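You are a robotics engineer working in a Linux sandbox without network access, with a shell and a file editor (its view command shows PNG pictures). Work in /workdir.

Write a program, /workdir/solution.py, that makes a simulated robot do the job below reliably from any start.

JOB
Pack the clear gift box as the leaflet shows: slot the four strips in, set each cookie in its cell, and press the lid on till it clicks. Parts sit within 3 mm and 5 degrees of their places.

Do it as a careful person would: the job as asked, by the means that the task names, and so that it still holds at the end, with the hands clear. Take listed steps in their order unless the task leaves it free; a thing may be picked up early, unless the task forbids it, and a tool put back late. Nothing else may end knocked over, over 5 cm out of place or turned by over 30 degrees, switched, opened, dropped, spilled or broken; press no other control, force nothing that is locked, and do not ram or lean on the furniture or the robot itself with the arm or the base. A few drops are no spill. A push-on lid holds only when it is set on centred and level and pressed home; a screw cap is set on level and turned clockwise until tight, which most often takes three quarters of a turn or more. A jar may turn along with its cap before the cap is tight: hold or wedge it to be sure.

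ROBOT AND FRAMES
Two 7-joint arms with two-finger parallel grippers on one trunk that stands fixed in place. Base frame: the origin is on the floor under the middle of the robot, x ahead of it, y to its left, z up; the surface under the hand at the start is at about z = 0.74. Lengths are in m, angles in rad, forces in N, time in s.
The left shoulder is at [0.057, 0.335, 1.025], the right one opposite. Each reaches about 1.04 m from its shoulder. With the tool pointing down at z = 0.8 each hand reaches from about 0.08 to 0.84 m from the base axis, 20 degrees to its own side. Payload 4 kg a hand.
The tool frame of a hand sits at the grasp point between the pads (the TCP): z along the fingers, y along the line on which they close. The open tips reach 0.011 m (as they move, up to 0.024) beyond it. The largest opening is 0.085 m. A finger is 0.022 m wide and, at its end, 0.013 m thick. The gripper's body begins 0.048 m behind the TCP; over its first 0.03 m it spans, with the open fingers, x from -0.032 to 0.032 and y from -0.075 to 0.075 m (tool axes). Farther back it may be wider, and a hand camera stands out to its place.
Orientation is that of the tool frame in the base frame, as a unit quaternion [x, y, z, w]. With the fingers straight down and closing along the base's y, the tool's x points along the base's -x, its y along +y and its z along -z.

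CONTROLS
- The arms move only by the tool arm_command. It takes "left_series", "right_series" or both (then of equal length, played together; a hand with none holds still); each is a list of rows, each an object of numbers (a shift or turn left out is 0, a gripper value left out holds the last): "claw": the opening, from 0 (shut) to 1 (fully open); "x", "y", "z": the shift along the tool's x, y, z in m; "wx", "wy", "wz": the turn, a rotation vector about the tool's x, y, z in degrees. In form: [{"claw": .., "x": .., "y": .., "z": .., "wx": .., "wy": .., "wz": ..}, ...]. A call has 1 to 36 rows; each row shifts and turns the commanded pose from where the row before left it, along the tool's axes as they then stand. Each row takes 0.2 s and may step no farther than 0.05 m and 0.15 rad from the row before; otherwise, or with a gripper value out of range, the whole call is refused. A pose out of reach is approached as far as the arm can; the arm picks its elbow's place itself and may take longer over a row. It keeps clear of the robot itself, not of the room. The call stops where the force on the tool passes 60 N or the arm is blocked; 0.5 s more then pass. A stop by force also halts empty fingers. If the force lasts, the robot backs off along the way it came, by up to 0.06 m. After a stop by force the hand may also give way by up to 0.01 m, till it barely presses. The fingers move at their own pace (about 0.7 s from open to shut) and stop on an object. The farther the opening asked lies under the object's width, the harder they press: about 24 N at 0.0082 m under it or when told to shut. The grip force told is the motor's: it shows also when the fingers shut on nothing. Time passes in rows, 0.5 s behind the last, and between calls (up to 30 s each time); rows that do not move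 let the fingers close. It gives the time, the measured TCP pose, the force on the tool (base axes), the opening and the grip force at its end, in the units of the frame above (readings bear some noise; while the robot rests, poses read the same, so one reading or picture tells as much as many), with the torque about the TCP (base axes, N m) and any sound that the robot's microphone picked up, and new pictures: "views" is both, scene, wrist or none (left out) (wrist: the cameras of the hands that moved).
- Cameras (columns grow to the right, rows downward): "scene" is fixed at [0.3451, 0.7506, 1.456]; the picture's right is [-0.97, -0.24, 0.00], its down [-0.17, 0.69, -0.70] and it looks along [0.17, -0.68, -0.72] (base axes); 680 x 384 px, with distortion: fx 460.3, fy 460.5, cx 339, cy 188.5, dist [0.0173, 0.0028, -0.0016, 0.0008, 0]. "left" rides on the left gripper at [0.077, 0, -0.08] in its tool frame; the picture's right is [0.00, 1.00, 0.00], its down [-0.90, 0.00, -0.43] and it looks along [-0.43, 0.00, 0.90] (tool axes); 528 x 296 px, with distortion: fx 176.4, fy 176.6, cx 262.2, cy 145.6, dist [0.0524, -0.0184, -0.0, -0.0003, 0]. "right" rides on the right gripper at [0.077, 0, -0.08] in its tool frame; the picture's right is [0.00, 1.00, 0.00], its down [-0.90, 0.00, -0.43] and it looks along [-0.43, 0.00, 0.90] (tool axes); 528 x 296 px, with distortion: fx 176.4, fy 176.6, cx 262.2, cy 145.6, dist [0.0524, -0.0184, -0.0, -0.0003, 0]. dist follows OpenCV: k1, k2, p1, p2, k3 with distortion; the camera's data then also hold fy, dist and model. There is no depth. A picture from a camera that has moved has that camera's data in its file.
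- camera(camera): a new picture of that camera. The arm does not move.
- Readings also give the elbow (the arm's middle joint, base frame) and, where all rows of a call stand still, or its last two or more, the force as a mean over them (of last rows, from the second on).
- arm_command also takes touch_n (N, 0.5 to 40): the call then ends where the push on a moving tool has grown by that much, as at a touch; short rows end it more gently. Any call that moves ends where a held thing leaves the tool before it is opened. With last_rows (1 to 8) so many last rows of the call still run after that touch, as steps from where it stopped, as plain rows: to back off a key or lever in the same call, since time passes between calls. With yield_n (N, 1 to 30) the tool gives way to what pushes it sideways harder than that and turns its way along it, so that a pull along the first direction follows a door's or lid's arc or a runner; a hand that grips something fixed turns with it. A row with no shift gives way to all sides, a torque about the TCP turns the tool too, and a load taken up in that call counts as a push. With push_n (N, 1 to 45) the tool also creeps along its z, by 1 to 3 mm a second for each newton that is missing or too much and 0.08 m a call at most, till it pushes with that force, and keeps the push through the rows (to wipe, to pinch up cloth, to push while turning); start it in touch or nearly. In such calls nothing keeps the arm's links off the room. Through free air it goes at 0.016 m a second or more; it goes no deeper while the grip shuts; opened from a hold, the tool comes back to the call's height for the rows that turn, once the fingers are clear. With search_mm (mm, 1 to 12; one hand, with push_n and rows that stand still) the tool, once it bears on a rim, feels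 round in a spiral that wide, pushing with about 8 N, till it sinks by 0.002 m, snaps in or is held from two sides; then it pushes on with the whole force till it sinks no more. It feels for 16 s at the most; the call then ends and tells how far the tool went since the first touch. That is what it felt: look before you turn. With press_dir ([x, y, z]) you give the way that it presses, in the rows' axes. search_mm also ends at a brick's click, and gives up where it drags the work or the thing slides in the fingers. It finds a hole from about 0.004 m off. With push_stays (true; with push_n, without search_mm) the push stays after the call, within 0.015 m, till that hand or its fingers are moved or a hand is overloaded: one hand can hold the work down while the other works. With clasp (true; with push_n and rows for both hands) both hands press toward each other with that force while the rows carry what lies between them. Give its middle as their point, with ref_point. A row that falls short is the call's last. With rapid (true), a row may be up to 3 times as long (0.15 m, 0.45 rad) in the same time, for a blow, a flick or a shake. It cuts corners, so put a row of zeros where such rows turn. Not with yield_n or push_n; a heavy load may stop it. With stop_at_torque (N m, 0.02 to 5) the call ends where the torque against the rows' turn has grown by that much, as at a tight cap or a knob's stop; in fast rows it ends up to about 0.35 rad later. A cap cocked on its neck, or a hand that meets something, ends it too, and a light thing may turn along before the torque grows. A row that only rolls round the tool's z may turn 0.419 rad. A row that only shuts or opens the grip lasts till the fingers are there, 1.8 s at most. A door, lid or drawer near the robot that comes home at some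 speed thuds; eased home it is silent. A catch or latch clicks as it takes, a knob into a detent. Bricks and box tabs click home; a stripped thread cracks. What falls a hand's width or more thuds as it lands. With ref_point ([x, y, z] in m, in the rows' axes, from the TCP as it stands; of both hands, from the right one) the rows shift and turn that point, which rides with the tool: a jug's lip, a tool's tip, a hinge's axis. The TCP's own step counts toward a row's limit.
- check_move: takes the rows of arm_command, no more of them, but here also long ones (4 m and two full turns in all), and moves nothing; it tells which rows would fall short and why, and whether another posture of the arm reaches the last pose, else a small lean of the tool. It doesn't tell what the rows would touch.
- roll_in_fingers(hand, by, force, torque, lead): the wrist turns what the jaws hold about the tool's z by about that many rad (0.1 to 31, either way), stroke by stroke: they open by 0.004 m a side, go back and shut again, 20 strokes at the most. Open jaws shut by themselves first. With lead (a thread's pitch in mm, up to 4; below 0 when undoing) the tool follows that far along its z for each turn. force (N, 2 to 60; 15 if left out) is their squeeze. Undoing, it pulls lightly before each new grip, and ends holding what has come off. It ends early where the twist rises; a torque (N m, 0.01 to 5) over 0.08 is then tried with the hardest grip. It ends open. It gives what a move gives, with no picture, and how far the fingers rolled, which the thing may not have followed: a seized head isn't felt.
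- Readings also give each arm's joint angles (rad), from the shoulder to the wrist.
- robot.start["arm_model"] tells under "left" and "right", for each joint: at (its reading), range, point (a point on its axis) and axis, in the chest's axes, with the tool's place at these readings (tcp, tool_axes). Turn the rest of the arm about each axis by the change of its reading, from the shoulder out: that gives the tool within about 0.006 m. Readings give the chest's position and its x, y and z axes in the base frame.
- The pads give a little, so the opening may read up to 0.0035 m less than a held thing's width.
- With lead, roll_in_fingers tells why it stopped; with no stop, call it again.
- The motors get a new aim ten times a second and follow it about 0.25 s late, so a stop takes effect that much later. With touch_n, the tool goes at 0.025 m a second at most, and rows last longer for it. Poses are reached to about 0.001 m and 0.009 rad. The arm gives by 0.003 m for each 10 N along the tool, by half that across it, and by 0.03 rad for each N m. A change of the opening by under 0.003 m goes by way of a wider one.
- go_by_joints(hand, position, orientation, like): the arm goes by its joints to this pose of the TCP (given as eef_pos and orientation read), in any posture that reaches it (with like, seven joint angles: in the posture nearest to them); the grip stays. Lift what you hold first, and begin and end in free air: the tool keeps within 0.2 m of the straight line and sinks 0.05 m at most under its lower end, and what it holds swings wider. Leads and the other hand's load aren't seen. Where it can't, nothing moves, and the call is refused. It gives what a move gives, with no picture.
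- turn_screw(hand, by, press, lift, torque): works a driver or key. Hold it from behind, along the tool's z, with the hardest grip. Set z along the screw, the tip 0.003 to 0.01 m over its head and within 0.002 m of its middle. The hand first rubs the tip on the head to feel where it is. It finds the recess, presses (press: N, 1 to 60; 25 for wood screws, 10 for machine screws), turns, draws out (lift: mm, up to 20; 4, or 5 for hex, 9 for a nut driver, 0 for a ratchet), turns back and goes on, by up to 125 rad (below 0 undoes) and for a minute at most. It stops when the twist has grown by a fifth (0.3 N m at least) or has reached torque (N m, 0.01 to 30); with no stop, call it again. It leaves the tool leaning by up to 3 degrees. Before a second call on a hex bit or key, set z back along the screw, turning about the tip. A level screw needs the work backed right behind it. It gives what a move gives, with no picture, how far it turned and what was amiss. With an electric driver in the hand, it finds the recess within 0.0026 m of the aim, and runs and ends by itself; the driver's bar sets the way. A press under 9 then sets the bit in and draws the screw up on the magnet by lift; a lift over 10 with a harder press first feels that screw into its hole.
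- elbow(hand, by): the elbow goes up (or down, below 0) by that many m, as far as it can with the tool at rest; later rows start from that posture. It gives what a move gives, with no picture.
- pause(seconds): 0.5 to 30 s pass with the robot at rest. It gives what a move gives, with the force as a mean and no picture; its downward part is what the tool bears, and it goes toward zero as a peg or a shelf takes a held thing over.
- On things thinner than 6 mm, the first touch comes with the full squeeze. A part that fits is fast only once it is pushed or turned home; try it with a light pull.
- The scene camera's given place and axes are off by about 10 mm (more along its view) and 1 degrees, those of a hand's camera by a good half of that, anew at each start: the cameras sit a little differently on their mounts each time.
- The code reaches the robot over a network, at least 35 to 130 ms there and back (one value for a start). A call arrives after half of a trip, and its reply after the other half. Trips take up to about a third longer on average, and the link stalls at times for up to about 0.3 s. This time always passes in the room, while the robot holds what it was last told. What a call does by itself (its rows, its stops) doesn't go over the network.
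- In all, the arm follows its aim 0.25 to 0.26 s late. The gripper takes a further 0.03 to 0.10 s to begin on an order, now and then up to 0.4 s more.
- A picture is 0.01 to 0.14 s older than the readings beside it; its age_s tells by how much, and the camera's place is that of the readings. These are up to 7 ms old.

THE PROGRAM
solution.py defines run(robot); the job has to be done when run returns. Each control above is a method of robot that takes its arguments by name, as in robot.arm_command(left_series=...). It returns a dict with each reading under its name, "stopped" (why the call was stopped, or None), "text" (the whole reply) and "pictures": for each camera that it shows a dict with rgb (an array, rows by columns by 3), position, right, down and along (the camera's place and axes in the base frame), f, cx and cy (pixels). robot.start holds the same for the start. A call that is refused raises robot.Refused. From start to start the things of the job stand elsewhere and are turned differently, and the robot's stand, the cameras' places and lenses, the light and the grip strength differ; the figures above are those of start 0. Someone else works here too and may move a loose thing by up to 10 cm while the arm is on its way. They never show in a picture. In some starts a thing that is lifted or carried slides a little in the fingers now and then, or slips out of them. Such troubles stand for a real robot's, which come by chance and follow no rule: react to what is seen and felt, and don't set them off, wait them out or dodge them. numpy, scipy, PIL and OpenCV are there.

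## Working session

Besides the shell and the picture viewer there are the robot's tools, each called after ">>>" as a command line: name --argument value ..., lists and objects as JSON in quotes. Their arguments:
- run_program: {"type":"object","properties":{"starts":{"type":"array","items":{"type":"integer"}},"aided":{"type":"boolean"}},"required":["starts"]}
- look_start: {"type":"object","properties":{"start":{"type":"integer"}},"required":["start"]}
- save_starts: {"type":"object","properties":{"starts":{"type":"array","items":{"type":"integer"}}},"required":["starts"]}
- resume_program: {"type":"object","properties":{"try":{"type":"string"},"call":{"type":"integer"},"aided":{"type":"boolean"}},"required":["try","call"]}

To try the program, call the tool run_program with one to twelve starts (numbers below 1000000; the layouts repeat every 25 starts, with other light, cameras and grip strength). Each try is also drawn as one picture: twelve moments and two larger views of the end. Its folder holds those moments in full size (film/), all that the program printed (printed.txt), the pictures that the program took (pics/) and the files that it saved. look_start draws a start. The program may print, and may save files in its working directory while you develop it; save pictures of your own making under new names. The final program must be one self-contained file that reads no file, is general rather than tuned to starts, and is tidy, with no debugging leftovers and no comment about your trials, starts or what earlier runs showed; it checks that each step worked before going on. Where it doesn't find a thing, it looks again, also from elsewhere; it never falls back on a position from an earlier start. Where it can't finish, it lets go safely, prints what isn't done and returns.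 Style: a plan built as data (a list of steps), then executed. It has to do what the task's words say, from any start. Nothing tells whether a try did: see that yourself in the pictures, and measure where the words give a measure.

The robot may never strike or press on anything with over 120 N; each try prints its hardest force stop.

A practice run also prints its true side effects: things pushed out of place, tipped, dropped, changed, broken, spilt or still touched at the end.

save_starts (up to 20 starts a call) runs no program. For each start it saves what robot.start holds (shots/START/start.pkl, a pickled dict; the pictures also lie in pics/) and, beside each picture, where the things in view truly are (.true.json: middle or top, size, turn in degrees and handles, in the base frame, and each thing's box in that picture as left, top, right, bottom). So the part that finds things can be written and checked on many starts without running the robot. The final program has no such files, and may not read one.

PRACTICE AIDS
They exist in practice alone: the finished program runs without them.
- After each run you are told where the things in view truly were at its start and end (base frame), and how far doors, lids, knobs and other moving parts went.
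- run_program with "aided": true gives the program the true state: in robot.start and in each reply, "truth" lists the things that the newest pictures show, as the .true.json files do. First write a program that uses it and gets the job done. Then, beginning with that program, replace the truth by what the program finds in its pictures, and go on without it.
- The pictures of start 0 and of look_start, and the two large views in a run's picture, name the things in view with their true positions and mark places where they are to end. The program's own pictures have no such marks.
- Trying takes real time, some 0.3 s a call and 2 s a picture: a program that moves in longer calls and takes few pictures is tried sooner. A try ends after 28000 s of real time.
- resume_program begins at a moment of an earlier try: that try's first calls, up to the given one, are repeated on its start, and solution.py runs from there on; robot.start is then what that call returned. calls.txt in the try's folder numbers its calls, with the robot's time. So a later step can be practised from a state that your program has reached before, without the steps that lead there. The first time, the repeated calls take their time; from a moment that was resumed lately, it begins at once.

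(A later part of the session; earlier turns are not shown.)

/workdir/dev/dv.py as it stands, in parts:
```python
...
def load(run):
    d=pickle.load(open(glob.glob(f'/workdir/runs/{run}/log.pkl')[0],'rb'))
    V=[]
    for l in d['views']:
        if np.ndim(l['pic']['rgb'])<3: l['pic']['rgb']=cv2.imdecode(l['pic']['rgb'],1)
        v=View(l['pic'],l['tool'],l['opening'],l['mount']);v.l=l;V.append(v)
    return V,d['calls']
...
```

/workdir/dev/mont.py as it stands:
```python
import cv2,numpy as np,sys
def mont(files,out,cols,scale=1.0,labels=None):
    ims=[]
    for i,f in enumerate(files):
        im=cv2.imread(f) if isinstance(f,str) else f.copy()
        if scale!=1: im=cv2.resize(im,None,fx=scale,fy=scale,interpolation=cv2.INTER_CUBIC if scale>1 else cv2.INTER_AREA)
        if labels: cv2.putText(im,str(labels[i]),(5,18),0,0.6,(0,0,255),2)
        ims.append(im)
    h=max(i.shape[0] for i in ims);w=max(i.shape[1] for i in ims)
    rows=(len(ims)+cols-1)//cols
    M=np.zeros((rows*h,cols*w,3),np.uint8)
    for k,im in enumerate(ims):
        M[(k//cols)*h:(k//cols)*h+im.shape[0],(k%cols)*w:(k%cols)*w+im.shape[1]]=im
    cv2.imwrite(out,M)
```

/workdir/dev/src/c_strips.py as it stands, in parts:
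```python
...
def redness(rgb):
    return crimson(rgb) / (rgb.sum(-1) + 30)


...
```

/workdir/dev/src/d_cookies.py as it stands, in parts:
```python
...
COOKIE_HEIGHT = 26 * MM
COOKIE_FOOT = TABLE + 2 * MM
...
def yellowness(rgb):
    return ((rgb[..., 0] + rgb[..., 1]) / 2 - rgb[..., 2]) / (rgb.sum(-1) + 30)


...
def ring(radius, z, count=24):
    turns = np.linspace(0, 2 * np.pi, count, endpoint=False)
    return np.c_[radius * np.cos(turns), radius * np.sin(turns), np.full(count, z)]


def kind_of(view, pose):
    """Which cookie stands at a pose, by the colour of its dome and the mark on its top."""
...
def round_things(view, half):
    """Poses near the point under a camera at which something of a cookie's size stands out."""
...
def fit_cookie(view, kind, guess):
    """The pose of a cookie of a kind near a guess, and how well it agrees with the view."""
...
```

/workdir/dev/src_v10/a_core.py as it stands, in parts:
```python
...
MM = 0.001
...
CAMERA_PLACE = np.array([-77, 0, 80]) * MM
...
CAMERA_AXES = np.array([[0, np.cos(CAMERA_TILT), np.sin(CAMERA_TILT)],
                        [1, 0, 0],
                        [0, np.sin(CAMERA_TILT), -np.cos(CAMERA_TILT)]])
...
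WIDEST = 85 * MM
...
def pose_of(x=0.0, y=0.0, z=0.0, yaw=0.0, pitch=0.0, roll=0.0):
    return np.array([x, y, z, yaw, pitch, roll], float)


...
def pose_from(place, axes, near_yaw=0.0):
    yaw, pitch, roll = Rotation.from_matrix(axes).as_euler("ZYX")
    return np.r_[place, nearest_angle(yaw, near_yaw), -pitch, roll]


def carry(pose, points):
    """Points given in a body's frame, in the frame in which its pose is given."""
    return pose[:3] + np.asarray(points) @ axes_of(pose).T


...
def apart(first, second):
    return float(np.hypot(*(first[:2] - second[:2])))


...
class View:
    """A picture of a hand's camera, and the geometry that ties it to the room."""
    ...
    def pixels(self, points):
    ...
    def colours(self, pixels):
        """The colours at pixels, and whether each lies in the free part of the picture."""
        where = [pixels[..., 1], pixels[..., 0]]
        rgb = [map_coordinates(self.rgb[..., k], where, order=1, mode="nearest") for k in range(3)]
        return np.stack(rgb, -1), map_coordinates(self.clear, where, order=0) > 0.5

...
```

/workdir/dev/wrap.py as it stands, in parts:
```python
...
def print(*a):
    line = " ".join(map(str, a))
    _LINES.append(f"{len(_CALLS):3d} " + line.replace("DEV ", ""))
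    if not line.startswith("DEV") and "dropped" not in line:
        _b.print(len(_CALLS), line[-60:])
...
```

>>> run_program --starts '[100,101,102,103,104,105,106,107,108,109,110,111]'

```text
start 100: the program ran to its end; ended at 634 s after 287 calls; force stops 0; side effects: none; picture: runs/040_start100/film.png
truly, at the start (base frame, m): clear gift box middle [0.453, 0.119, 0.758], turned -87.0 degrees; red divider strip middle [0.632, 0.225, 0.76], turned -72.0 degrees; red divider strip middle [0.664, 0.235, 0.76], turned -72.0 degrees; red divider strip middle [0.695, 0.245, 0.76], turned -72.0 degrees; red divider strip middle [0.727, 0.255, 0.76], turned -72.0 degrees; white sugar cookie middle [0.371, -0.147, 0.753], turned -7.0 degrees; yellow pineapple cookie middle [0.556, -0.184, 0.753], turned 94.0 degrees; yellow pineapple cookie middle [0.568, -0.008, 0.757], turned -157.0 degrees; yellow pineapple cookie middle [0.686, 0.074, 0.753], turned -41.0 degrees; yellow pineapple cookie middle [0.622, 0.092, 0.753], turned 75.0 degrees; brown cocoa cookie middle [0.447, -0.039, 0.757], turned 90.0 degrees; brown cocoa cookie middle [0.435, -0.188, 0.753], turned -86.0 degrees; brown cocoa cookie middle [0.692, -0.021, 0.757], turned 144.0 degrees; brown cocoa cookie middle [0.78, -0.119, 0.753], turned -171.0 degrees; clear square lid middle [0.495, 0.342, 0.76], turned 2.0 degrees; blue grooved ring middle [0.533, -0.281, 0.765], turned -90.0 degrees
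truly, at the end (base frame, m): clear gift box middle [0.455, 0.118, 0.758], turned -87.0 degrees; red divider strip middle [0.428, 0.117, 0.756], turned -88.0 degrees; red divider strip middle [0.481, 0.12, 0.756], turned -88.0 degrees; red divider strip middle [0.454, 0.145, 0.756], turned 2.0 degrees; red divider strip middle [0.456, 0.092, 0.756], turned 2.0 degrees; white sugar cookie middle [0.455, 0.119, 0.757], turned -9.0 degrees; yellow pineapple cookie middle [0.453, 0.171, 0.757], turned -169.0 degrees; yellow pineapple cookie middle [0.509, 0.122, 0.757], turned -152.0 degrees; yellow pineapple cookie middle [0.401, 0.117, 0.757], turned -40.0 degrees; yellow pineapple cookie middle [0.457, 0.064, 0.757], turned 125.0 degrees; brown cocoa cookie middle [0.511, 0.068, 0.757], turned 92.0 degrees; brown cocoa cookie middle [0.404, 0.063, 0.757], turned -91.0 degrees; brown cocoa cookie middle [0.505, 0.173, 0.757], turned 138.0 degrees; brown cocoa cookie middle [0.399, 0.168, 0.757], turned -172.0 degrees; clear square lid middle [0.455, 0.118, 0.787], turned 2.0 degrees; green dotted ring middle [0.447, -0.453, 0.765], turned -90.0 degrees
The box is packed and shut.

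start 101: the program ran to its end; ended at 687 s after 302 calls; force stops 0; side effects: none; picture: runs/040_start101/film.png
truly, at the start (base frame, m): clear gift box middle [0.358, -0.011, 0.758], turned -90.0 degrees; red divider strip middle [0.521, 0.102, 0.76], turned -76.0 degrees; red divider strip middle [0.553, 0.11, 0.76], turned -76.0 degrees; red divider strip middle [0.585, 0.118, 0.76], turned -76.0 degrees; red divider strip middle [0.617, 0.127, 0.76], turned -76.0 degrees; white sugar cookie middle [0.499, -0.01, 0.753], turned 19.0 degrees; yellow pineapple cookie middle [0.565, -0.187, 0.757], turned -25.0 degrees; yellow pineapple cookie middle [0.381, -0.21, 0.757], turned 165.0 degrees; yellow pineapple cookie middle [0.329, -0.327, 0.753], turned -138.0 degrees; yellow pineapple cookie middle [0.452, -0.181, 0.757], turned -130.0 degrees; brown cocoa cookie middle [0.264, -0.259, 0.753], turned 110.0 degrees; brown cocoa cookie middle [0.725, -0.28, 0.753], turned -175.0 degrees; brown cocoa cookie middle [0.512, -0.331, 0.753], turned 151.0 degrees; brown cocoa cookie middle [0.636, -0.327, 0.753], turned -167.0 degrees; clear square lid middle [0.361, 0.188, 0.76], turned -96.0 degrees; white guide ring middle [0.519, -0.431, 0.761], turned -90.0 degrees
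truly, at the end (base frame, m): clear gift box middle [0.36, -0.011, 0.758], turned -90.0 degrees; red divider strip middle [0.333, -0.011, 0.756], turned -90.0 degrees; red divider strip middle [0.386, -0.011, 0.756], turned -90.0 degrees; red divider strip middle [0.36, 0.016, 0.756], turned 0.0 degrees; red divider strip middle [0.359, -0.037, 0.756], turned 0.0 degrees; white sugar cookie middle [0.36, -0.011, 0.757], turned 20.0 degrees; yellow pineapple cookie middle [0.359, -0.064, 0.757], turned 99.0 degrees; yellow pineapple cookie middle [0.413, -0.01, 0.757], turned -145.0 degrees; yellow pineapple cookie middle [0.307, -0.01, 0.757], turned -163.0 degrees; yellow pineapple cookie middle [0.36, 0.043, 0.757], turned -150.0 degrees; brown cocoa cookie middle [0.413, 0.042, 0.757], turned 111.0 degrees; brown cocoa cookie middle [0.412, -0.063, 0.757], turned -175.0 degrees; brown cocoa cookie middle [0.307, 0.043, 0.757], turned 148.0 degrees; brown cocoa cookie middle [0.305, -0.063, 0.757], turned -166.0 degrees; clear square lid middle [0.36, -0.011, 0.787], turned -90.0 degrees; yellow fluted disc middle [0.347, -0.431, 0.761], turned -90.0 degrees
set a brown cookie in cell (-1, -1): the brown cookie is no longer where it was seen
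The box is packed and shut.

start 102: the program ran to its end; ended at 627 s after 290 calls; force stops 0; side effects: none; picture: runs/040_start102/film.png
truly, at the start (base frame, m): clear gift box middle [0.426, 0.082, 0.758], turned -98.0 degrees; red divider strip middle [0.557, 0.163, 0.76], turned -98.0 degrees; red divider strip middle [0.59, 0.158, 0.76], turned -98.0 degrees; red divider strip middle [0.623, 0.154, 0.76], turned -98.0 degrees; red divider strip middle [0.655, 0.15, 0.76], turned -98.0 degrees; white sugar cookie middle [0.494, -0.134, 0.757], turned -116.0 degrees; yellow pineapple cookie middle [0.553, 0.038, 0.753], turned -177.0 degrees; yellow pineapple cookie middle [0.372, -0.233, 0.753], turned 81.0 degrees; yellow pineapple cookie middle [0.768, -0.18, 0.753], turned -115.0 degrees; yellow pineapple cookie middle [0.549, -0.234, 0.753], turned -146.0 degrees; brown cocoa cookie middle [0.368, -0.091, 0.757], turned 46.0 degrees; brown cocoa cookie middle [0.415, -0.153, 0.757], turned 81.0 degrees; brown cocoa cookie middle [0.635, -0.249, 0.753], turned -65.0 degrees; brown cocoa cookie middle [0.651, 0.015, 0.753], turned -39.0 degrees; clear square lid middle [0.419, 0.302, 0.76], turned 5.0 degrees; wooden strip rack middle [0.606, 0.156, 0.749], turned -98.0 degrees
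truly, at the end (base frame, m): clear gift box middle [0.429, 0.081, 0.758], turned -98.0 degrees; red divider strip middle [0.403, 0.085, 0.756], turned -98.0 degrees; red divider strip middle [0.456, 0.077, 0.756], turned -98.0 degrees; red divider strip middle [0.433, 0.108, 0.756], turned -8.0 degrees; red divider strip middle [0.425, 0.055, 0.756], turned -8.0 degrees; white sugar cookie middle [0.429, 0.08, 0.757], turned -121.0 degrees; yellow pineapple cookie middle [0.438, 0.133, 0.757], turned 97.0 degrees; yellow pineapple cookie middle [0.481, 0.073, 0.757], turned 119.0 degrees; yellow pineapple cookie middle [0.422, 0.03, 0.757], turned -111.0 degrees; yellow pineapple cookie middle [0.375, 0.089, 0.757], turned -138.0 degrees; brown cocoa cookie middle [0.384, 0.141, 0.757], turned 51.0 degrees; brown cocoa cookie middle [0.474, 0.02, 0.757], turned 76.0 degrees; brown cocoa cookie middle [0.49, 0.126, 0.757], turned -61.0 degrees; brown cocoa cookie middle [0.37, 0.037, 0.757], turned -44.0 degrees; clear square lid middle [0.429, 0.081, 0.787], turned -8.0 degrees; green dotted ring middle [0.397, -0.503, 0.765], turned -90.0 degrees
The box is packed and shut.

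start 103: the program ran to its end; ended at 723 s after 315 calls; force stops 0; side effects: none; picture: runs/040_start103/film.png
truly, at the start (base frame, m): 
truly, at the end (base frame, m): 
set a yellow cookie in cell (0, -1): the fingers met something beside the yellow cookie
The box is packed and shut.

start 104: the program ran to its end; ended at 598 s after 270 calls; force stops 0; side effects: none; picture: runs/040_start104/film.png
truly, at the start (base frame, m): clear gift box middle [0.373, 0.056, 0.758], turned -113.0 degrees; red divider strip middle [0.528, 0.182, 0.76], turned -108.0 degrees; red divider strip middle [0.56, 0.172, 0.76], turned -108.0 degrees; red divider strip middle [0.591, 0.162, 0.76], turned -108.0 degrees; red divider strip middle [0.623, 0.152, 0.76], turned -108.0 degrees; white sugar cookie middle [0.262, -0.09, 0.753], turned -108.0 degrees; yellow pineapple cookie middle [0.548, -0.202, 0.757], turned 31.0 degrees; yellow pineapple cookie middle [0.462, -0.18, 0.757], turned 98.0 degrees; yellow pineapple cookie middle [0.725, -0.189, 0.753], turned 96.0 degrees; yellow pineapple cookie middle [0.577, 0.019, 0.753], turned 135.0 degrees; brown cocoa cookie middle [0.395, -0.122, 0.757], turned 66.0 degrees; brown cocoa cookie middle [0.346, -0.273, 0.753], turned 109.0 degrees; brown cocoa cookie middle [0.65, -0.012, 0.753], turned 125.0 degrees; brown cocoa cookie middle [0.437, -0.272, 0.753], turned -68.0 degrees; clear square lid middle [0.38, 0.274, 0.76], turned 175.0 degrees; long cookie tray middle [0.458, -0.157, 0.744], turned -90.0 degrees
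truly, at the end (base frame, m): clear gift box middle [0.373, 0.056, 0.758], turned -113.0 degrees; red divider strip middle [0.349, 0.067, 0.756], turned -113.0 degrees; red divider strip middle [0.398, 0.046, 0.756], turned -113.0 degrees; red divider strip middle [0.384, 0.081, 0.756], turned -23.0 degrees; red divider strip middle [0.363, 0.032, 0.756], turned -23.0 degrees; white sugar cookie middle [0.374, 0.056, 0.757], turned -118.0 degrees; yellow pineapple cookie middle [0.324, 0.078, 0.757], turned 75.0 degrees; yellow pineapple cookie middle [0.422, 0.035, 0.757], turned 120.0 degrees; yellow pineapple cookie middle [0.353, 0.007, 0.757], turned 30.0 degrees; yellow pineapple cookie middle [0.395, 0.105, 0.757], turned 138.0 degrees; brown cocoa cookie middle [0.346, 0.127, 0.757], turned 73.0 degrees; brown cocoa cookie middle [0.401, -0.014, 0.757], turned 117.0 degrees; brown cocoa cookie middle [0.303, 0.029, 0.757], turned 121.0 degrees; brown cocoa cookie middle [0.443, 0.084, 0.757], turned -63.0 degrees; clear square lid middle [0.373, 0.056, 0.787], turned 157.0 degrees; yellow fluted disc middle [0.347, -0.467, 0.761], turned -90.0 degrees
The box is packed and shut.

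start 105: the program ran to its end; ended at 655 s after 299 calls; force stops 0; side effects: none; picture: runs/040_start105/film.png
truly, at the start (base frame, m): 
truly, at the end (base frame, m): 
slot in the far strip, notches up: the left arm was stopped: stopped in row 7 (left hand): the held thing left the tool; the commanded pose is now the measured one
set a yellow cookie in cell (1, 0): the yellow cookie is no longer where it was seen
The box is packed and shut.

start 106: the program ran to its end; ended at 639 s after 286 calls; force stops 0; side effects: none; picture: runs/040_start106/film.png
truly, at the start (base frame, m): 
truly, at the end (base frame, m): clear gift box middle [0.411, 0.022, 0.758], turned -94.0 degrees; red divider strip middle [0.385, 0.024, 0.756], turned -94.0 degrees; red divider strip middle [0.438, 0.021, 0.756], turned -94.0 degrees; red divider strip middle [0.413, 0.049, 0.756], turned 177.0 degrees; red divider strip middle [0.409, -0.004, 0.756], turned 176.0 degrees; white sugar cookie middle [0.41, 0.023, 0.757], turned 42.0 degrees; yellow pineapple cookie middle [0.357, 0.026, 0.757], turned -121.0 degrees; yellow pineapple cookie middle [0.463, 0.019, 0.757], turned 82.0 degrees; yellow pineapple cookie middle [0.407, -0.03, 0.757], turned -66.0 degrees; brown cocoa cookie middle [0.468, 0.072, 0.757], turned 82.0 degrees; brown cocoa cookie middle [0.462, -0.034, 0.757], turned -7.0 degrees; brown cocoa cookie middle [0.361, 0.08, 0.757], turned -124.0 degrees; brown cocoa cookie middle [0.355, -0.025, 0.757], turned -16.0 degrees; clear square lid middle [0.411, 0.022, 0.787], turned -94.0 degrees; yellow fluted disc middle [0.397, -0.467, 0.761], turned -90.0 degrees; yellow fluted disc middle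 [0.397, -0.381, 0.761], turned -90.0 degrees
The box is packed and shut.

start 107: the program ran to its end; ended at 984 s after 407 calls; force stops 0; side effects: none; picture: runs/040_start107/film.png
truly, at the start (base frame, m): clear gift box middle [0.482, 0.073, 0.758], turned -4.0 degrees; red divider strip middle [0.616, 0.188, 0.76], turned -92.0 degrees; red divider strip middle [0.649, 0.187, 0.76], turned -92.0 degrees; red divider strip middle [0.682, 0.185, 0.76], turned -92.0 degrees; red divider strip middle [0.715, 0.184, 0.76], turned -92.0 degrees; white sugar cookie middle [0.66, -0.305, 0.753], turned -69.0 degrees; yellow pineapple cookie middle [0.395, -0.257, 0.753], turned 90.0 degrees; yellow pineapple cookie middle [0.61, -0.023, 0.753], turned 151.0 degrees; yellow pineapple cookie middle [0.416, -0.111, 0.757], turned 172.0 degrees; yellow pineapple cookie middle [0.707, -0.045, 0.753], turned -79.0 degrees; brown cocoa cookie middle [0.531, -0.296, 0.753], turned 105.0 degrees; brown cocoa cookie middle [0.464, -0.303, 0.753], turned -178.0 degrees; brown cocoa cookie middle [0.498, -0.127, 0.757], turned 121.0 degrees; brown cocoa cookie middle [0.762, -0.023, 0.753], turned 98.0 degrees; clear square lid middle [0.495, 0.29, 0.76], turned -90.0 degrees; long cookie tray middle [0.558, -0.157, 0.744], turned -90.0 degrees
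truly, at the end (base frame, m): clear gift box middle [0.482, 0.073, 0.758], turned -4.0 degrees; red divider strip middle [0.456, 0.075, 0.756], turned -94.0 degrees; red divider strip middle [0.509, 0.071, 0.756], turned -94.0 degrees; red divider strip middle [0.484, 0.1, 0.756], turned -4.0 degrees; red divider strip middle [0.48, 0.047, 0.756], turned -4.0 degrees; white sugar cookie middle [0.482, 0.072, 0.757], turned -67.0 degrees; yellow pineapple cookie middle [0.536, 0.07, 0.757], turned 40.0 degrees; yellow pineapple cookie middle [0.486, 0.127, 0.757], turned -73.0 degrees; yellow pineapple cookie middle [0.429, 0.076, 0.757], turned -123.0 degrees; brown cocoa cookie middle [0.531, -0.296, 0.753], turned 105.0 degrees; brown cocoa cookie middle [0.464, -0.303, 0.753], turned -178.0 degrees; brown cocoa cookie middle [0.762, -0.023, 0.753], turned 98.0 degrees; clear square lid middle [0.495, 0.29, 0.76], turned -90.0 degrees; cocoa dough round middle [0.438, 0.514, 0.758], turned -90.0 degrees; yellow fluted disc middle [0.447, -0.467, 0.761], turned -90.0 degrees; yellow fluted disc middle [0.447, -0.381, 0.761], turned -90.0 degrees
set a yellow cookie in cell (0, -1): no yellow cookie was found
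set a yellow cookie in cell (0, -1): no yellow cookie was found
set a yellow cookie in cell (0, -1): no yellow cookie was found
set a yellow cookie in cell (0, -1): no yellow cookie was found
set a yellow cookie in cell (0, -1): no yellow cookie was found
Not done: set a yellow cookie in cell (0, -1); centre the cookie in cell (0, -1); set a brown cookie in cell (1, 1); centre the cookie in cell (1, 1); set a brown cookie in cell (-1, 1); centre the cookie in cell (-1, 1); set a brown cookie in cell (1, -1); centre the cookie in cell (1, -1); set a brown cookie in cell (-1, -1); centre the cookie in cell (-1, -1); check all cookies; press the lid on

start 108: the program ran to its end; ended at 637 s after 286 calls; force stops 0; side effects: none; picture: runs/040_start108/film.png
truly, at the start (base frame, m): clear gift box middle [0.372, 0.076, 0.758], turned -98.0 degrees; red divider strip middle [0.55, 0.126, 0.76], turned -86.0 degrees; red divider strip middle [0.583, 0.129, 0.76], turned -86.0 degrees; red divider strip middle [0.616, 0.131, 0.76], turned -86.0 degrees; red divider strip middle [0.649, 0.133, 0.76], turned -86.0 degrees; white sugar cookie middle [0.522, -0.122, 0.757], turned -113.0 degrees; yellow pineapple cookie middle [0.439, -0.279, 0.753], turned 162.0 degrees; yellow pineapple cookie middle [0.35, -0.199, 0.757], turned -153.0 degrees; yellow pineapple cookie middle [0.607, -0.292, 0.753], turned -99.0 degrees; yellow pineapple cookie middle [0.677, -0.163, 0.753], turned 137.0 degrees; brown cocoa cookie middle [0.271, -0.208, 0.753], turned 107.0 degrees; brown cocoa cookie middle [0.524, -0.289, 0.753], turned 119.0 degrees; brown cocoa cookie middle [0.317, -0.276, 0.753], turned -6.0 degrees; brown cocoa cookie middle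 [0.519, -0.018, 0.753], turned 80.0 degrees; clear square lid middle [0.416, 0.31, 0.76], turned 10.0 degrees; blue grooved ring middle [0.433, -0.381, 0.765], turned -90.0 degrees
truly, at the end (base frame, m): clear gift box middle [0.371, 0.076, 0.758], turned -98.0 degrees; red divider strip middle [0.345, 0.08, 0.756], turned -98.0 degrees; red divider strip middle [0.397, 0.073, 0.756], turned -98.0 degrees; red divider strip middle [0.374, 0.103, 0.756], turned -8.0 degrees; red divider strip middle [0.367, 0.051, 0.756], turned -8.0 degrees; white sugar cookie middle [0.371, 0.075, 0.757], turned -106.0 degrees; yellow pineapple cookie middle [0.378, 0.129, 0.757], turned 88.0 degrees; yellow pineapple cookie middle [0.424, 0.069, 0.757], turned -84.0 degrees; yellow pineapple cookie middle [0.319, 0.083, 0.757], turned -103.0 degrees; yellow pineapple cookie middle [0.364, 0.024, 0.757], turned -165.0 degrees; brown cocoa cookie middle [0.326, 0.137, 0.757], turned 100.0 degrees; brown cocoa cookie middle [0.417, 0.017, 0.757], turned 116.0 degrees; brown cocoa cookie middle [0.431, 0.122, 0.757], turned 1.0 degrees; brown cocoa cookie middle [0.311, 0.031, 0.757], turned 94.0 degrees; clear square lid middle [0.371, 0.076, 0.787], turned -8.0 degrees; yellow fluted disc middle [0.347, -0.467, 0.761], turned -90.0 degrees
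set a yellow cookie in cell (-1, 0): the yellow cookie is no longer where it was seen
The box is packed and shut.

start 109: the program ran to its end; ended at 712 s after 312 calls; force stops 0; side effects: none; picture: runs/040_start109/film.png
truly, at the start (base frame, m): clear gift box middle [0.5, 0.151, 0.758], turned -98.0 degrees; red divider strip middle [0.661, 0.252, 0.76], turned -79.0 degrees; red divider strip middle [0.694, 0.258, 0.76], turned -79.0 degrees; red divider strip middle [0.726, 0.264, 0.76], turned -79.0 degrees; red divider strip middle [0.758, 0.27, 0.76], turned -79.0 degrees; white sugar cookie middle [0.629, -0.086, 0.757], turned 8.0 degrees; yellow pineapple cookie middle [0.58, -0.172, 0.753], turned -129.0 degrees; yellow pineapple cookie middle [0.684, -0.163, 0.753], turned -53.0 degrees; yellow pineapple cookie middle [0.62, -0.028, 0.757], turned -55.0 degrees; yellow pineapple cookie middle [0.768, -0.217, 0.753], turned -51.0 degrees; brown cocoa cookie middle [0.648, 0.098, 0.753], turned 8.0 degrees; brown cocoa cookie middle [0.456, -0.189, 0.753], turned 71.0 degrees; brown cocoa cookie middle [0.512, -0.066, 0.757], turned 174.0 degrees; brown cocoa cookie middle [0.747, 0.069, 0.753], turned -72.0 degrees; clear square lid middle [0.545, 0.442, 0.76], turned -91.0 degrees; yellow fluted disc middle [0.497, -0.281, 0.761], turned -90.0 degrees
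truly, at the end (base frame, m): clear gift box middle [0.5, 0.152, 0.758], turned -98.0 degrees; red divider strip middle [0.474, 0.155, 0.756], turned -98.0 degrees; red divider strip middle [0.526, 0.148, 0.756], turned -98.0 degrees; red divider strip middle [0.504, 0.178, 0.756], turned -8.0 degrees; red divider strip middle [0.496, 0.125, 0.756], turned -8.0 degrees; white sugar cookie middle [0.499, 0.151, 0.757], turned 16.0 degrees; yellow pineapple cookie middle [0.493, 0.099, 0.757], turned -33.0 degrees; yellow pineapple cookie middle [0.553, 0.145, 0.757], turned -93.0 degrees; yellow pineapple cookie middle [0.446, 0.159, 0.757], turned -112.0 degrees; brown cocoa cookie middle [0.439, 0.107, 0.757], turned 2.0 degrees; brown cocoa cookie middle [0.545, 0.092, 0.757], turned 65.0 degrees; brown cocoa cookie middle [0.454, 0.212, 0.757], turned 171.0 degrees; brown cocoa cookie middle [0.56, 0.198, 0.757], turned -74.0 degrees; clear square lid middle [0.5, 0.152, 0.787], turned -98.0 degrees; green dotted ring middle [0.497, -0.453, 0.765], turned -90.0 degrees; cocoa dough round middle [0.488, 0.614, 0.758], turned -90.0 degrees
The box is packed and shut.

start 110: the program ran to its end; ended at 933 s after 410 calls; force stops 0; side effects: none; picture: runs/040_start110/film.png
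truly, at the start (base frame, m): clear gift box middle [0.469, 0.145, 0.758], turned 169.0 degrees; red divider strip middle [0.647, 0.21, 0.76], turned -82.0 degrees; red divider strip middle [0.679, 0.215, 0.76], turned -82.0 degrees; red divider strip middle [0.712, 0.219, 0.76], turned -82.0 degrees; red divider strip middle [0.745, 0.224, 0.76], turned -82.0 degrees; white sugar cookie middle [0.631, 0.063, 0.753], turned 63.0 degrees; yellow pineapple cookie middle [0.371, -0.046, 0.753], turned -52.0 degrees; yellow pineapple cookie middle [0.475, -0.071, 0.757], turned 96.0 degrees; yellow pineapple cookie middle [0.433, -0.184, 0.753], turned 121.0 degrees; yellow pineapple cookie middle [0.681, -0.028, 0.757], turned 25.0 degrees; brown cocoa cookie middle [0.748, -0.173, 0.753], turned 120.0 degrees; brown cocoa cookie middle [0.526, -0.169, 0.753], turned 112.0 degrees; brown cocoa cookie middle [0.554, -0.061, 0.757], turned -141.0 degrees; brown cocoa cookie middle [0.676, -0.189, 0.753], turned 29.0 degrees; clear square lid middle [0.464, 0.364, 0.76], turned 81.0 degrees; long cookie tray middle [0.558, -0.057, 0.744], turned -90.0 degrees
truly, at the end (base frame, m): clear gift box middle [0.456, 0.147, 0.758], turned 169.0 degrees; red divider strip middle [0.429, 0.152, 0.756], turned -101.0 degrees; red divider strip middle [0.481, 0.142, 0.756], turned -101.0 degrees; red divider strip middle [0.461, 0.173, 0.756], turned -11.0 degrees; red divider strip middle [0.45, 0.121, 0.756], turned -11.0 degrees; white sugar cookie middle [0.456, 0.147, 0.757], turned 61.0 degrees; yellow pineapple cookie middle [0.403, 0.158, 0.757], turned 131.0 degrees; yellow pineapple cookie middle [0.444, 0.094, 0.757], turned 61.0 degrees; yellow pineapple cookie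 middle [0.508, 0.136, 0.757], turned 46.0 degrees; brown cocoa cookie middle [0.413, 0.209, 0.757], turned 117.0 degrees; brown cocoa cookie middle [0.497, 0.084, 0.757], turned 111.0 degrees; brown cocoa cookie middle [0.518, 0.189, 0.757], turned -137.0 degrees; brown cocoa cookie middle [0.393, 0.105, 0.757], turned 25.0 degrees; clear square lid middle [0.456, 0.147, 0.787], turned 79.0 degrees; green dotted ring middle [0.447, -0.453, 0.765], turned -90.0 degrees; cocoa dough round middle [0.438, 0.614, 0.758], turned -90.0 degrees
slot in the far strip, notches up: the left arm was stopped: stopped in row 8 (left hand): the held thing left the tool; the commanded pose is now the measured one
slot in the far strip, notches up: the left arm was stopped: stopped in row 16 (left hand): the held thing left the tool; the commanded pose is now the measured one
slot in the far strip, notches up: the strip is not between the fingers
The box is packed and shut.

start 111: the program ran to its end; ended at 700 s after 310 calls; force stops 0; side effects: none; picture: runs/040_start111/film.png
truly, at the start (base frame, m): clear gift box middle [0.502, 0.184, 0.758], turned -6.0 degrees; red divider strip middle [0.684, 0.332, 0.76], turned -98.0 degrees; red divider strip middle [0.716, 0.327, 0.76], turned -98.0 degrees; red divider strip middle [0.749, 0.322, 0.76], turned -98.0 degrees; red divider strip middle [0.782, 0.318, 0.76], turned -98.0 degrees; white sugar cookie middle [0.573, -0.13, 0.753], turned 160.0 degrees; yellow pineapple cookie middle [0.593, 0.029, 0.757], turned 145.0 degrees; yellow pineapple cookie middle [0.753, 0.023, 0.757], turned 77.0 degrees; yellow pineapple cookie middle [0.824, -0.102, 0.753], turned -50.0 degrees; yellow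 pineapple cookie middle [0.663, 0.042, 0.757], turned 27.0 degrees; brown cocoa cookie middle [0.66, -0.159, 0.753], turned -93.0 degrees; brown cocoa cookie middle [0.757, -0.151, 0.753], turned 155.0 degrees; brown cocoa cookie middle [0.732, 0.154, 0.753], turned 142.0 degrees; brown cocoa cookie middle [0.792, 0.091, 0.753], turned -90.0 degrees; clear square lid middle [0.526, 0.402, 0.76], turned -77.0 degrees; green dotted ring middle [0.497, -0.403, 0.765], turned -90.0 degrees
truly, at the end (base frame, m): clear gift box middle [0.505, 0.186, 0.758], turned -6.0 degrees; red divider strip middle [0.531, 0.182, 0.756], turned -96.0 degrees; red divider strip middle [0.479, 0.188, 0.756], turned -96.0 degrees; red divider strip middle [0.508, 0.212, 0.756], turned 174.0 degrees; red divider strip middle [0.502, 0.159, 0.756], turned 174.0 degrees; white sugar cookie middle [0.506, 0.186, 0.757], turned 157.0 degrees; yellow pineapple cookie middle [0.558, 0.179, 0.757], turned 68.0 degrees; yellow pineapple cookie middle [0.511, 0.239, 0.757], turned 70.0 degrees; yellow pineapple cookie middle [0.498, 0.132, 0.757], turned 36.0 degrees; yellow pineapple cookie middle [0.453, 0.192, 0.757], turned 36.0 degrees; brown cocoa cookie middle [0.562, 0.231, 0.757], turned -113.0 degrees; brown cocoa cookie middle [0.458, 0.245, 0.757], turned 154.0 degrees; brown cocoa cookie middle [0.553, 0.126, 0.757], turned 146.0 degrees; brown cocoa cookie middle [0.446, 0.139, 0.757], turned -95.0 degrees; clear square lid middle [0.505, 0.186, 0.787], turned -96.0 degrees; green dotted ring middle [0.497, -0.403, 0.765], turned -90.0 degrees
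The box is packed and shut.
```

View /workdir/runs/040_start107/film.png

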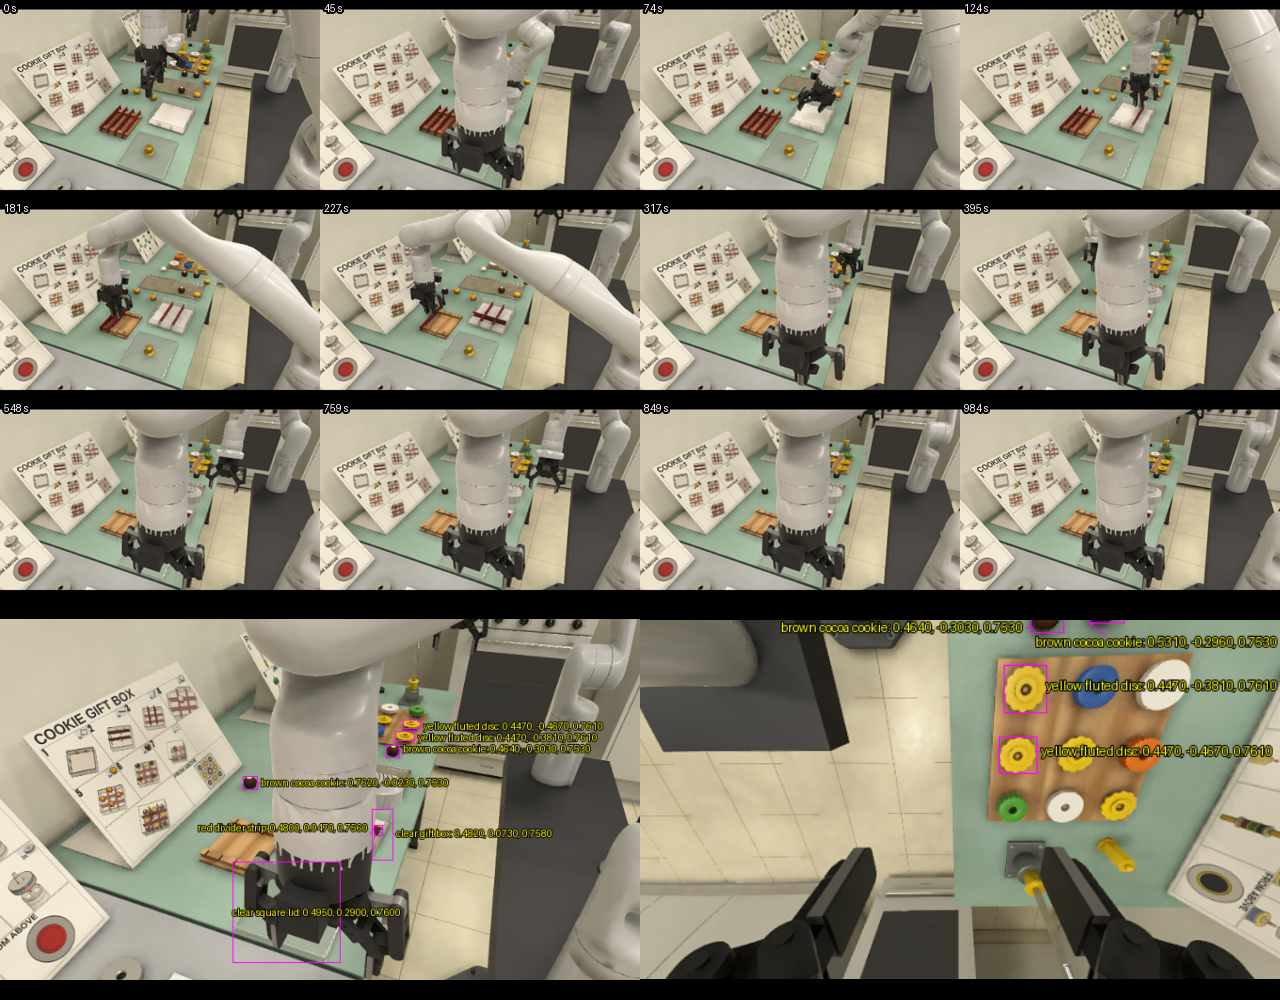

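```bash
cd /workdir/runs/040_start107; ls pics | wc -l; ls pics | tail -8; cat pics/$(ls pics | grep json | tail -1); sed -n 150,215p calls.txt | cut -c1-170
```

```text
320
451_left.json
451_left.png
454_right.json
454_right.png
456_right.json
456_right.png
458_right.json
458_right.png
{"position": [0.7196, 0.0606, 0.9778], "right": [0.9665, -0.2567, -0.0036], "down": [-0.2461, -0.9303, 0.2717], "along": [-0.0731, -0.2617, -0.9624], "f": 176.4, "cx": 262.2, "cy": 145.6, "fy": 176.6, "dist": [0.0524, -0.0184, -0.0, -0.0003, 0], "model": "radial", "age_s": 0.037}150 341.6 s camera
151 346.4 s arm_command
152 346.4 s camera
153 350.1 s arm_command
154 351.5 s arm_command
155 354.1 s arm_command
156 359.6 s arm_command
157 359.7 s camera
158 362.7 s arm_command
159 363.6 s arm_command
160 366.0 s arm_command
161 368.6 s arm_command
162 368.6 s camera
163 373.1 s arm_command
164 376.9 s arm_command
165 379.4 s arm_command
166 382.1 s arm_command
167 384.6 s arm_command
168 384.7 s camera
169 387.8 s arm_command
170 387.8 s camera
171 391.1 s arm_command
172 391.2 s camera
173 395.4 s arm_command
174 395.4 s camera
175 398.8 s arm_command
176 398.9 s camera
177 402.5 s arm_command
178 403.6 s arm_command
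179 406.2 s arm_command
180 410.8 s arm_command
181 410.8 s camera
182 413.8 s arm_command
183 414.8 s arm_command
184 417.1 s arm_command
185 419.4 s arm_command
186 419.4 s camera
187 422.8 s arm_command
188 422.8 s camera
189 427.1 s arm_command
190 431.4 s arm_command
191 431.4 s camera
192 437.4 s arm_command
193 437.4 s camera
194 442.3 s arm_command
195 446.5 s arm_command
196 446.5 s camera
197 450.7 s arm_command
198 450.7 s camera
199 455.0 s arm_command
200 455.0 s camera
201 461.6 s arm_command
202 461.6 s camera
203 465.9 s arm_command
204 466.0 s camera
205 468.5 s arm_command
206 468.6 s camera
207 472.8 s arm_command
208 472.9 s camera
209 476.5 s arm_command
210 476.6 s camera
211 481.9 s arm_command
212 482.0 s camera
213 487.6 s arm_command
214 487.7 s camera
215 493.3 s arm_command
```

```bash
cd /workdir/runs/040_start107; python - <<'EOF'
import glob, json, cv2, numpy as np
fs=sorted(glob.glob('pics/*_right.png'))
for f in fs:
    j=json.load(open(f[:-4]+'.json')); 
sel=[f for f in fs if 0.98<json.load(open(f[:-4]+'.json'))['position'][2] or 0.97<json.load(open(f[:-4]+'.json'))['position'][2]]
out=[]
for f in sel:
    j=json.load(open(f[:-4]+'.json')); p=j['position']
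    if p[0]<0.46 and p[1]<-0.1: out.append((f,p))
print(out)
ims=[]
for f,p in out[:6]:
    im=cv2.imread(f); cv2.putText(im,f[5:8]+str(np.round(p,2)),(5,15),0,0.5,(0,0,255),1); ims.append(im)
while len(ims)<6: ims.append(0*ims[0])
cv2.imwrite('/workdir/dev/o1.png',np.vstack([np.hstack(ims[i:i+2]) for i in (0,2,4)]))
EOF
```

```text
[('pics/000_right.png', [0.4166, -0.2277, 1.0954]), ('pics/147_right.png', [0.3794, -0.2183, 1.0377]), ('pics/240_right.png', [0.3015, -0.1182, 0.9794]), ('pics/251_right.png', [0.2999, -0.3001, 0.9791]), ('pics/264_right.png', [0.3801, -0.2178, 1.0386]), ('pics/287_right.png', [0.3003, -0.1185, 0.9795]), ('pics/298_right.png', [0.2996, -0.2988, 0.9792]), ('pics/309_right.png', [0.3811, -0.2176, 1.0393]), ('pics/331_right.png', [0.3002, -0.1185, 0.9801]), ('pics/342_right.png', [0.3011, -0.2985, 0.9787]), ('pics/353_right.png', [0.3804, -0.2185, 1.0395]), ('pics/377_right.png', [0.2996, -0.1192, 0.9806]), ('pics/388_right.png', [0.3005, -0.2992, 0.9797]), ('pics/398_right.png', [0.3797, -0.2186, 1.0394]), ('pics/420_right.png', [0.3002, -0.1201, 0.9795]), ('pics/431_right.png', [0.301, -0.2979, 0.9796]), ('pics/439_right.png', [0.3805, -0.2186, 1.0394])]
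```

View /workdir/dev/o1.png

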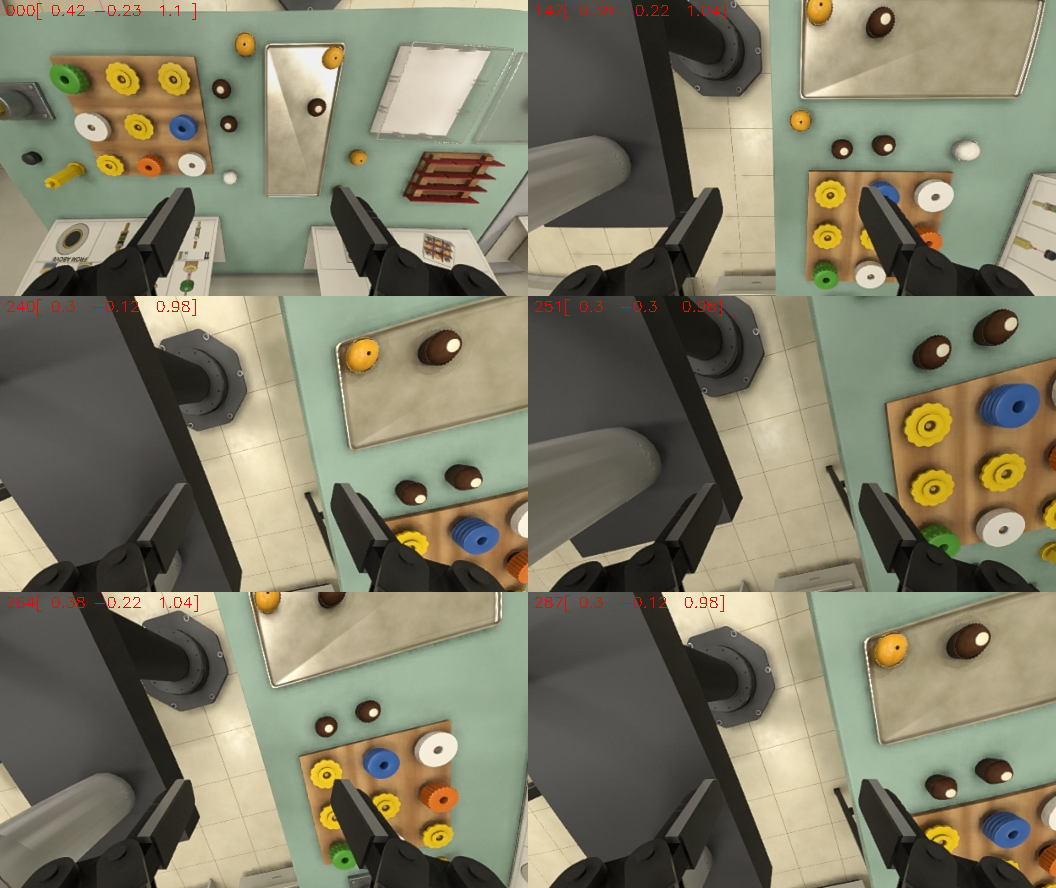

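```bash
cd /workdir/dev; cat dv.py; cat > jv.py <<'EOF'
from dv import *
import glob, json
def jview(f, opening=WIDEST, mount=None):
    j=json.load(open(f[:-4]+'.json')); j['rgb']=cv2.imread(f)[...,::-1]
    given=np.array([j['right'],j['down'],j['along']]).T
    u,s,vt=np.linalg.svd(given); given=u@vt
    tool=pose_from(np.zeros(3),given@CAMERA_AXES.T); tool[:3]=np.array(j['position'])-carry(tool,CAMERA_PLACE)
    return View(j,tool,opening,np.zeros(6) if mount is None else mount)
EOF
python - <<'EOF'
from jv import *
import sys
c=pose_of(0.416,-0.111,COOKIE_FOOT)
crops=[]
for f in sorted(glob.glob('../runs/040_start107/pics/*_right.png')):
    n=int(f.split('/')[-1][:3])
    if n<140 or n>300: continue
    v=jview(f)
    if apart(v.eye,c)>0.22: continue
    px=v.pixels(c[:3]+[0,0,0.015])
    if not v.colours(px[None])[1][0]: continue
    g=[p for p in round_things(v,0.27) if apart(p,c)<0.03]
    s=f"{n} eye {v.eye.round(2)} n{len(g)}"
    for p in g or [c]:
        pose,a=fit_cookie(v,'yellow',p)
        flank,free=v.colours(v.pixels(carry(pose,ring(10*MM,22*MM))))
        top=v.colours(v.pixels(carry(pose,np.vstack([ring(r*MM,COOKIE_HEIGHT) for r in (0.5,2,3.5)]))))[0]
        fl=np.median(flank,0)
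        s+=f" {pose[:2].round(3)} a {a:.2f} kind {kind_of(v,pose)} y {yellowness(fl):.3f} r {redness(fl):.3f} mark {(top[:,1]/(fl[1]+1)).min():.2f} {fl.round()}"
    print(s)
    im=cv2.getRectSubPix(np.uint8(v.rgb),(60,60),tuple(map(float,px))); crops.append(cv2.resize(im,(240,240),interpolation=cv2.INTER_CUBIC))
crops=crops[:10]+[0*crops[0]]*(10-len(crops))
cv2.imwrite('o1.png',np.vstack([np.hstack(crops[:5]),np.hstack(crops[5:10])])[...,::-1])
EOF
```

```text
import sys,glob,pickle,time
src=''.join(open(f).read() for f in sorted(glob.glob('/workdir/dev/src/*.py')))
import builtins,os
def print(*a,**k):
    if os.environ.get('V') or not (a and isinstance(a[0],str) and a[0].startswith('DEV')): builtins.print(*a,**k)
exec(compile(src,'src','exec'))
from mont import mont
np.set_printoptions(precision=4,suppress=True,linewidth=200)
def oldview(l,mount=np.zeros(6)):
    pic=l['pic'];given=np.array([pic['right'],pic['down'],pic['along']]).T
    tool=pose_from(l['p'],given@CAMERA_AXES.T)
    tool[:3]=pic['position']-axes_of(tool)@CAMERA_PLACE
    return View(pic,tool,l['w'],mount)
def oldmount(y):
    return np.r_[CAMERA_AXES@y[:3],CAMERA_AXES@y[3:6]]
def bgr(v): return np.uint8(np.clip(v.rgb[:,:,::-1],0,255)).copy()
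def draw(v,shape,pose,k=2,reach=2.5,im=None):
    if im is None: im=cv2.resize(bgr(v),None,fx=k,fy=k,interpolation=cv2.INTER_CUBIC)
    _,px,n=outline(v,shape,pose)
    for p in px: cv2.circle(im,tuple(int(round(a)) for a in (p+.5)*k-.5),0 if k<4 else 1,(255,0,255),-1)
    if reach:
        for p in find_edges(v,shape,pose,reach)[1]: cv2.circle(im,tuple(int(round(a)) for a in (p+.5)*k-.5),0 if k<4 else 1,(255,255,0),-1)
    return im
def load(run):
    d=pickle.load(open(glob.glob(f'/workdir/runs/{run}/log.pkl')[0],'rb'))
    V=[]
    for l in d['views']:
        if np.ndim(l['pic']['rgb'])<3: l['pic']['rgb']=cv2.imdecode(l['pic']['rgb'],1)
        v=View(l['pic'],l['tool'],l['opening'],l['mount']);v.l=l;V.append(v)
    return V,d['calls']
def f(p): return np.r_[(p[:3]*1000).round(1),(p[3:]/DEG).round(2)]
def calls(C,a,b,hand='left'):
    prev=None
    for i,(n,k,r) in enumerate(C):
        if hand+'_eef_pos' not in r: 
            if a<=i+1<=b: print(i+1,n)
            continue
        R=Rotation.from_quat(r[hand+'_orientation']).as_matrix();p=np.array(r[hand+'_eef_pos'])
        if a<=i+1<=b and prev is not None:
            q,Q=prev[0].copy(),prev[1].copy()
            for row in k.get(hand+'_series',[]):
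                q=q+Q@[row.get(c,0) for c in 'xyz'];Q=Q@Rotation.from_rotvec(np.radians([row.get(c,0) for c in('wx','wy','wz')])).as_matrix()
            print(i+1,n,len(k.get(hand+'_series',[])),'t',r['time'],'p',(p*1000).round(1),'asked',((q-prev[0])*1000).round(1),'err',((p-q)*1000).round(1),np.degrees(Rotation.from_matrix(R@Q.T).as_rotvec()).round(2),'F',r[hand+'_wrist_force'],r[hand+'_wrist_torque'],r[hand+'_grip_width'],(r['stopped'] or '')[:40])
        prev=p,R
def moves(C,skip=0.0015):
    """print whenever a truth entry appears at a place not seen before"""
    seen={}
    for i,(n,k,r) in enumerate(C):
        for t in r.get('truth') or []:
            c=np.array(t['centre']);L=seen.setdefault(t['name'],[])
            if not any(np.linalg.norm(c-o)<skip for o in L):
                if i>8 and any(w in t['name'] for w in('cookie','strip','box','lid')): print(i+1,t['name'][:12],t['centre'],t['yaw'],t['tilt'],end=' | ')
                L.append(c)
    print()
145 eye [ 0.38 -0.02  1.04] n1 [ 0.418 -0.112] a 0.70 kind yellow y 0.312 r -0.107 mark 0.51 [209. 150.  44.]
147 eye [ 0.38 -0.22  1.04] n1 [ 0.416 -0.108] a 0.00 kind None y 0.322 r -0.132 mark 0.36 [229. 169.  46.]
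181 eye [0.48 0.07 0.97] n1 [ 0.415 -0.116] a 0.70 kind yellow y 0.302 r -0.109 mark 0.36 [203. 148.  46.]
183 eye [ 0.61 -0.02  0.94] n3 [ 0.41  -0.114] a 0.78 kind yellow y 0.280 r -0.085 mark 0.31 [211. 152.  56.] [ 0.425 -0.136] a 0.00 kind white y 0.061 r -0.031 mark 1.11 [208. 196. 166.] [ 0.422 -0.109] a 0.00 kind None y 0.337 r -0.095 mark 1.21 [172. 116.  28.]
196 eye [0.48 0.08 0.97] n1 [ 0.415 -0.116] a 0.69 kind yellow y 0.291 r -0.104 mark 0.48 [222. 163.  56.]
203 eye [0.48 0.07 0.97] n1 [ 0.415 -0.115] a 0.71 kind yellow y 0.308 r -0.094 mark 0.32 [204. 144.  44.]
205 eye [ 0.42 -0.11  0.94] n1 [ 0.416 -0.109] a 0.45 kind yellow y 0.335 r -0.113 mark 0.26 [209. 147.  37.]
223 eye [0.48 0.08 0.97] n1 [ 0.416 -0.116] a 0.73 kind yellow y 0.301 r -0.106 mark 0.38 [221. 161.  51.]
225 eye [ 0.41 -0.11  0.94] n1 [ 0.418 -0.11 ] a 0.50 kind yellow y 0.330 r -0.127 mark 0.26 [198. 143.  36.]
236 eye [0.51 0.06 0.98] n1 [ 0.416 -0.115] a 0.00 kind None y 0.314 r -0.115 mark 0.49 [190. 138.  39.]
240 eye [ 0.3  -0.12  0.98] n1 [ 0.42  -0.109] a 0.81 kind yellow y 0.323 r -0.125 mark 0.30 [240. 175.  48.]
243 eye [ 0.42 -0.11  0.94] n1 [ 0.417 -0.111] a 0.50 kind yellow y 0.326 r -0.133 mark 0.26 [188. 138.  35.]
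245 eye [ 0.51 -0.12  0.98] n1 [ 0.414 -0.111] a 0.71 kind yellow y 0.321 r -0.136 mark 0.34 [254. 189.  53.]
247 eye [ 0.42 -0.11  0.94] n1 [ 0.417 -0.112] a 0.50 kind yellow y 0.322 r -0.127 mark 0.27 [210. 154.  42.]
258 eye [ 0.38 -0.02  1.04] n1 [ 0.419 -0.111] a 0.63 kind yellow y 0.312 r -0.102 mark 0.44 [223. 159.  48.]
260 eye [ 0.42 -0.11  0.94] n1 [ 0.417 -0.112] a 0.50 kind yellow y 0.326 r -0.133 mark 0.25 [191. 140.  36.]
262 eye [ 0.42 -0.11  0.94] n1 [ 0.417 -0.112] a 0.50 kind yellow y 0.328 r -0.129 mark 0.25 [196. 142.  36.]
264 eye [ 0.38 -0.22  1.04] n1 [ 0.416 -0.109] a 0.00 kind None y 0.319 r -0.121 mark 0.38 [221. 161.  45.]
271 eye [ 0.42 -0.11  0.94] n1 [ 0.417 -0.109] a 0.49 kind yellow y 0.333 r -0.128 mark 0.28 [214. 154.  39.]
283 eye [0.51 0.06 0.98] n1 [ 0.416 -0.115] a 0.00 kind None y 0.305 r -0.111 mark 0.52 [190. 138.  42.]
287 eye [ 0.3  -0.12  0.98] n1 [ 0.42 -0.11] a 0.77 kind yellow y 0.324 r -0.128 mark 0.30 [236. 172.  47.]
289 eye [ 0.42 -0.11  0.94] n1 [ 0.417 -0.109] a 0.49 kind yellow y 0.329 r -0.121 mark 0.26 [211. 151.  39.]
291 eye [ 0.51 -0.12  0.98] n1 [ 0.414 -0.111] a 0.71 kind yellow y 0.332 r -0.129 mark 0.37 [221. 160.  41.]
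293 eye [ 0.42 -0.11  0.94] n1 [ 0.417 -0.111] a 0.46 kind yellow y 0.330 r -0.130 mark 0.27 [207. 150.  38.]
```

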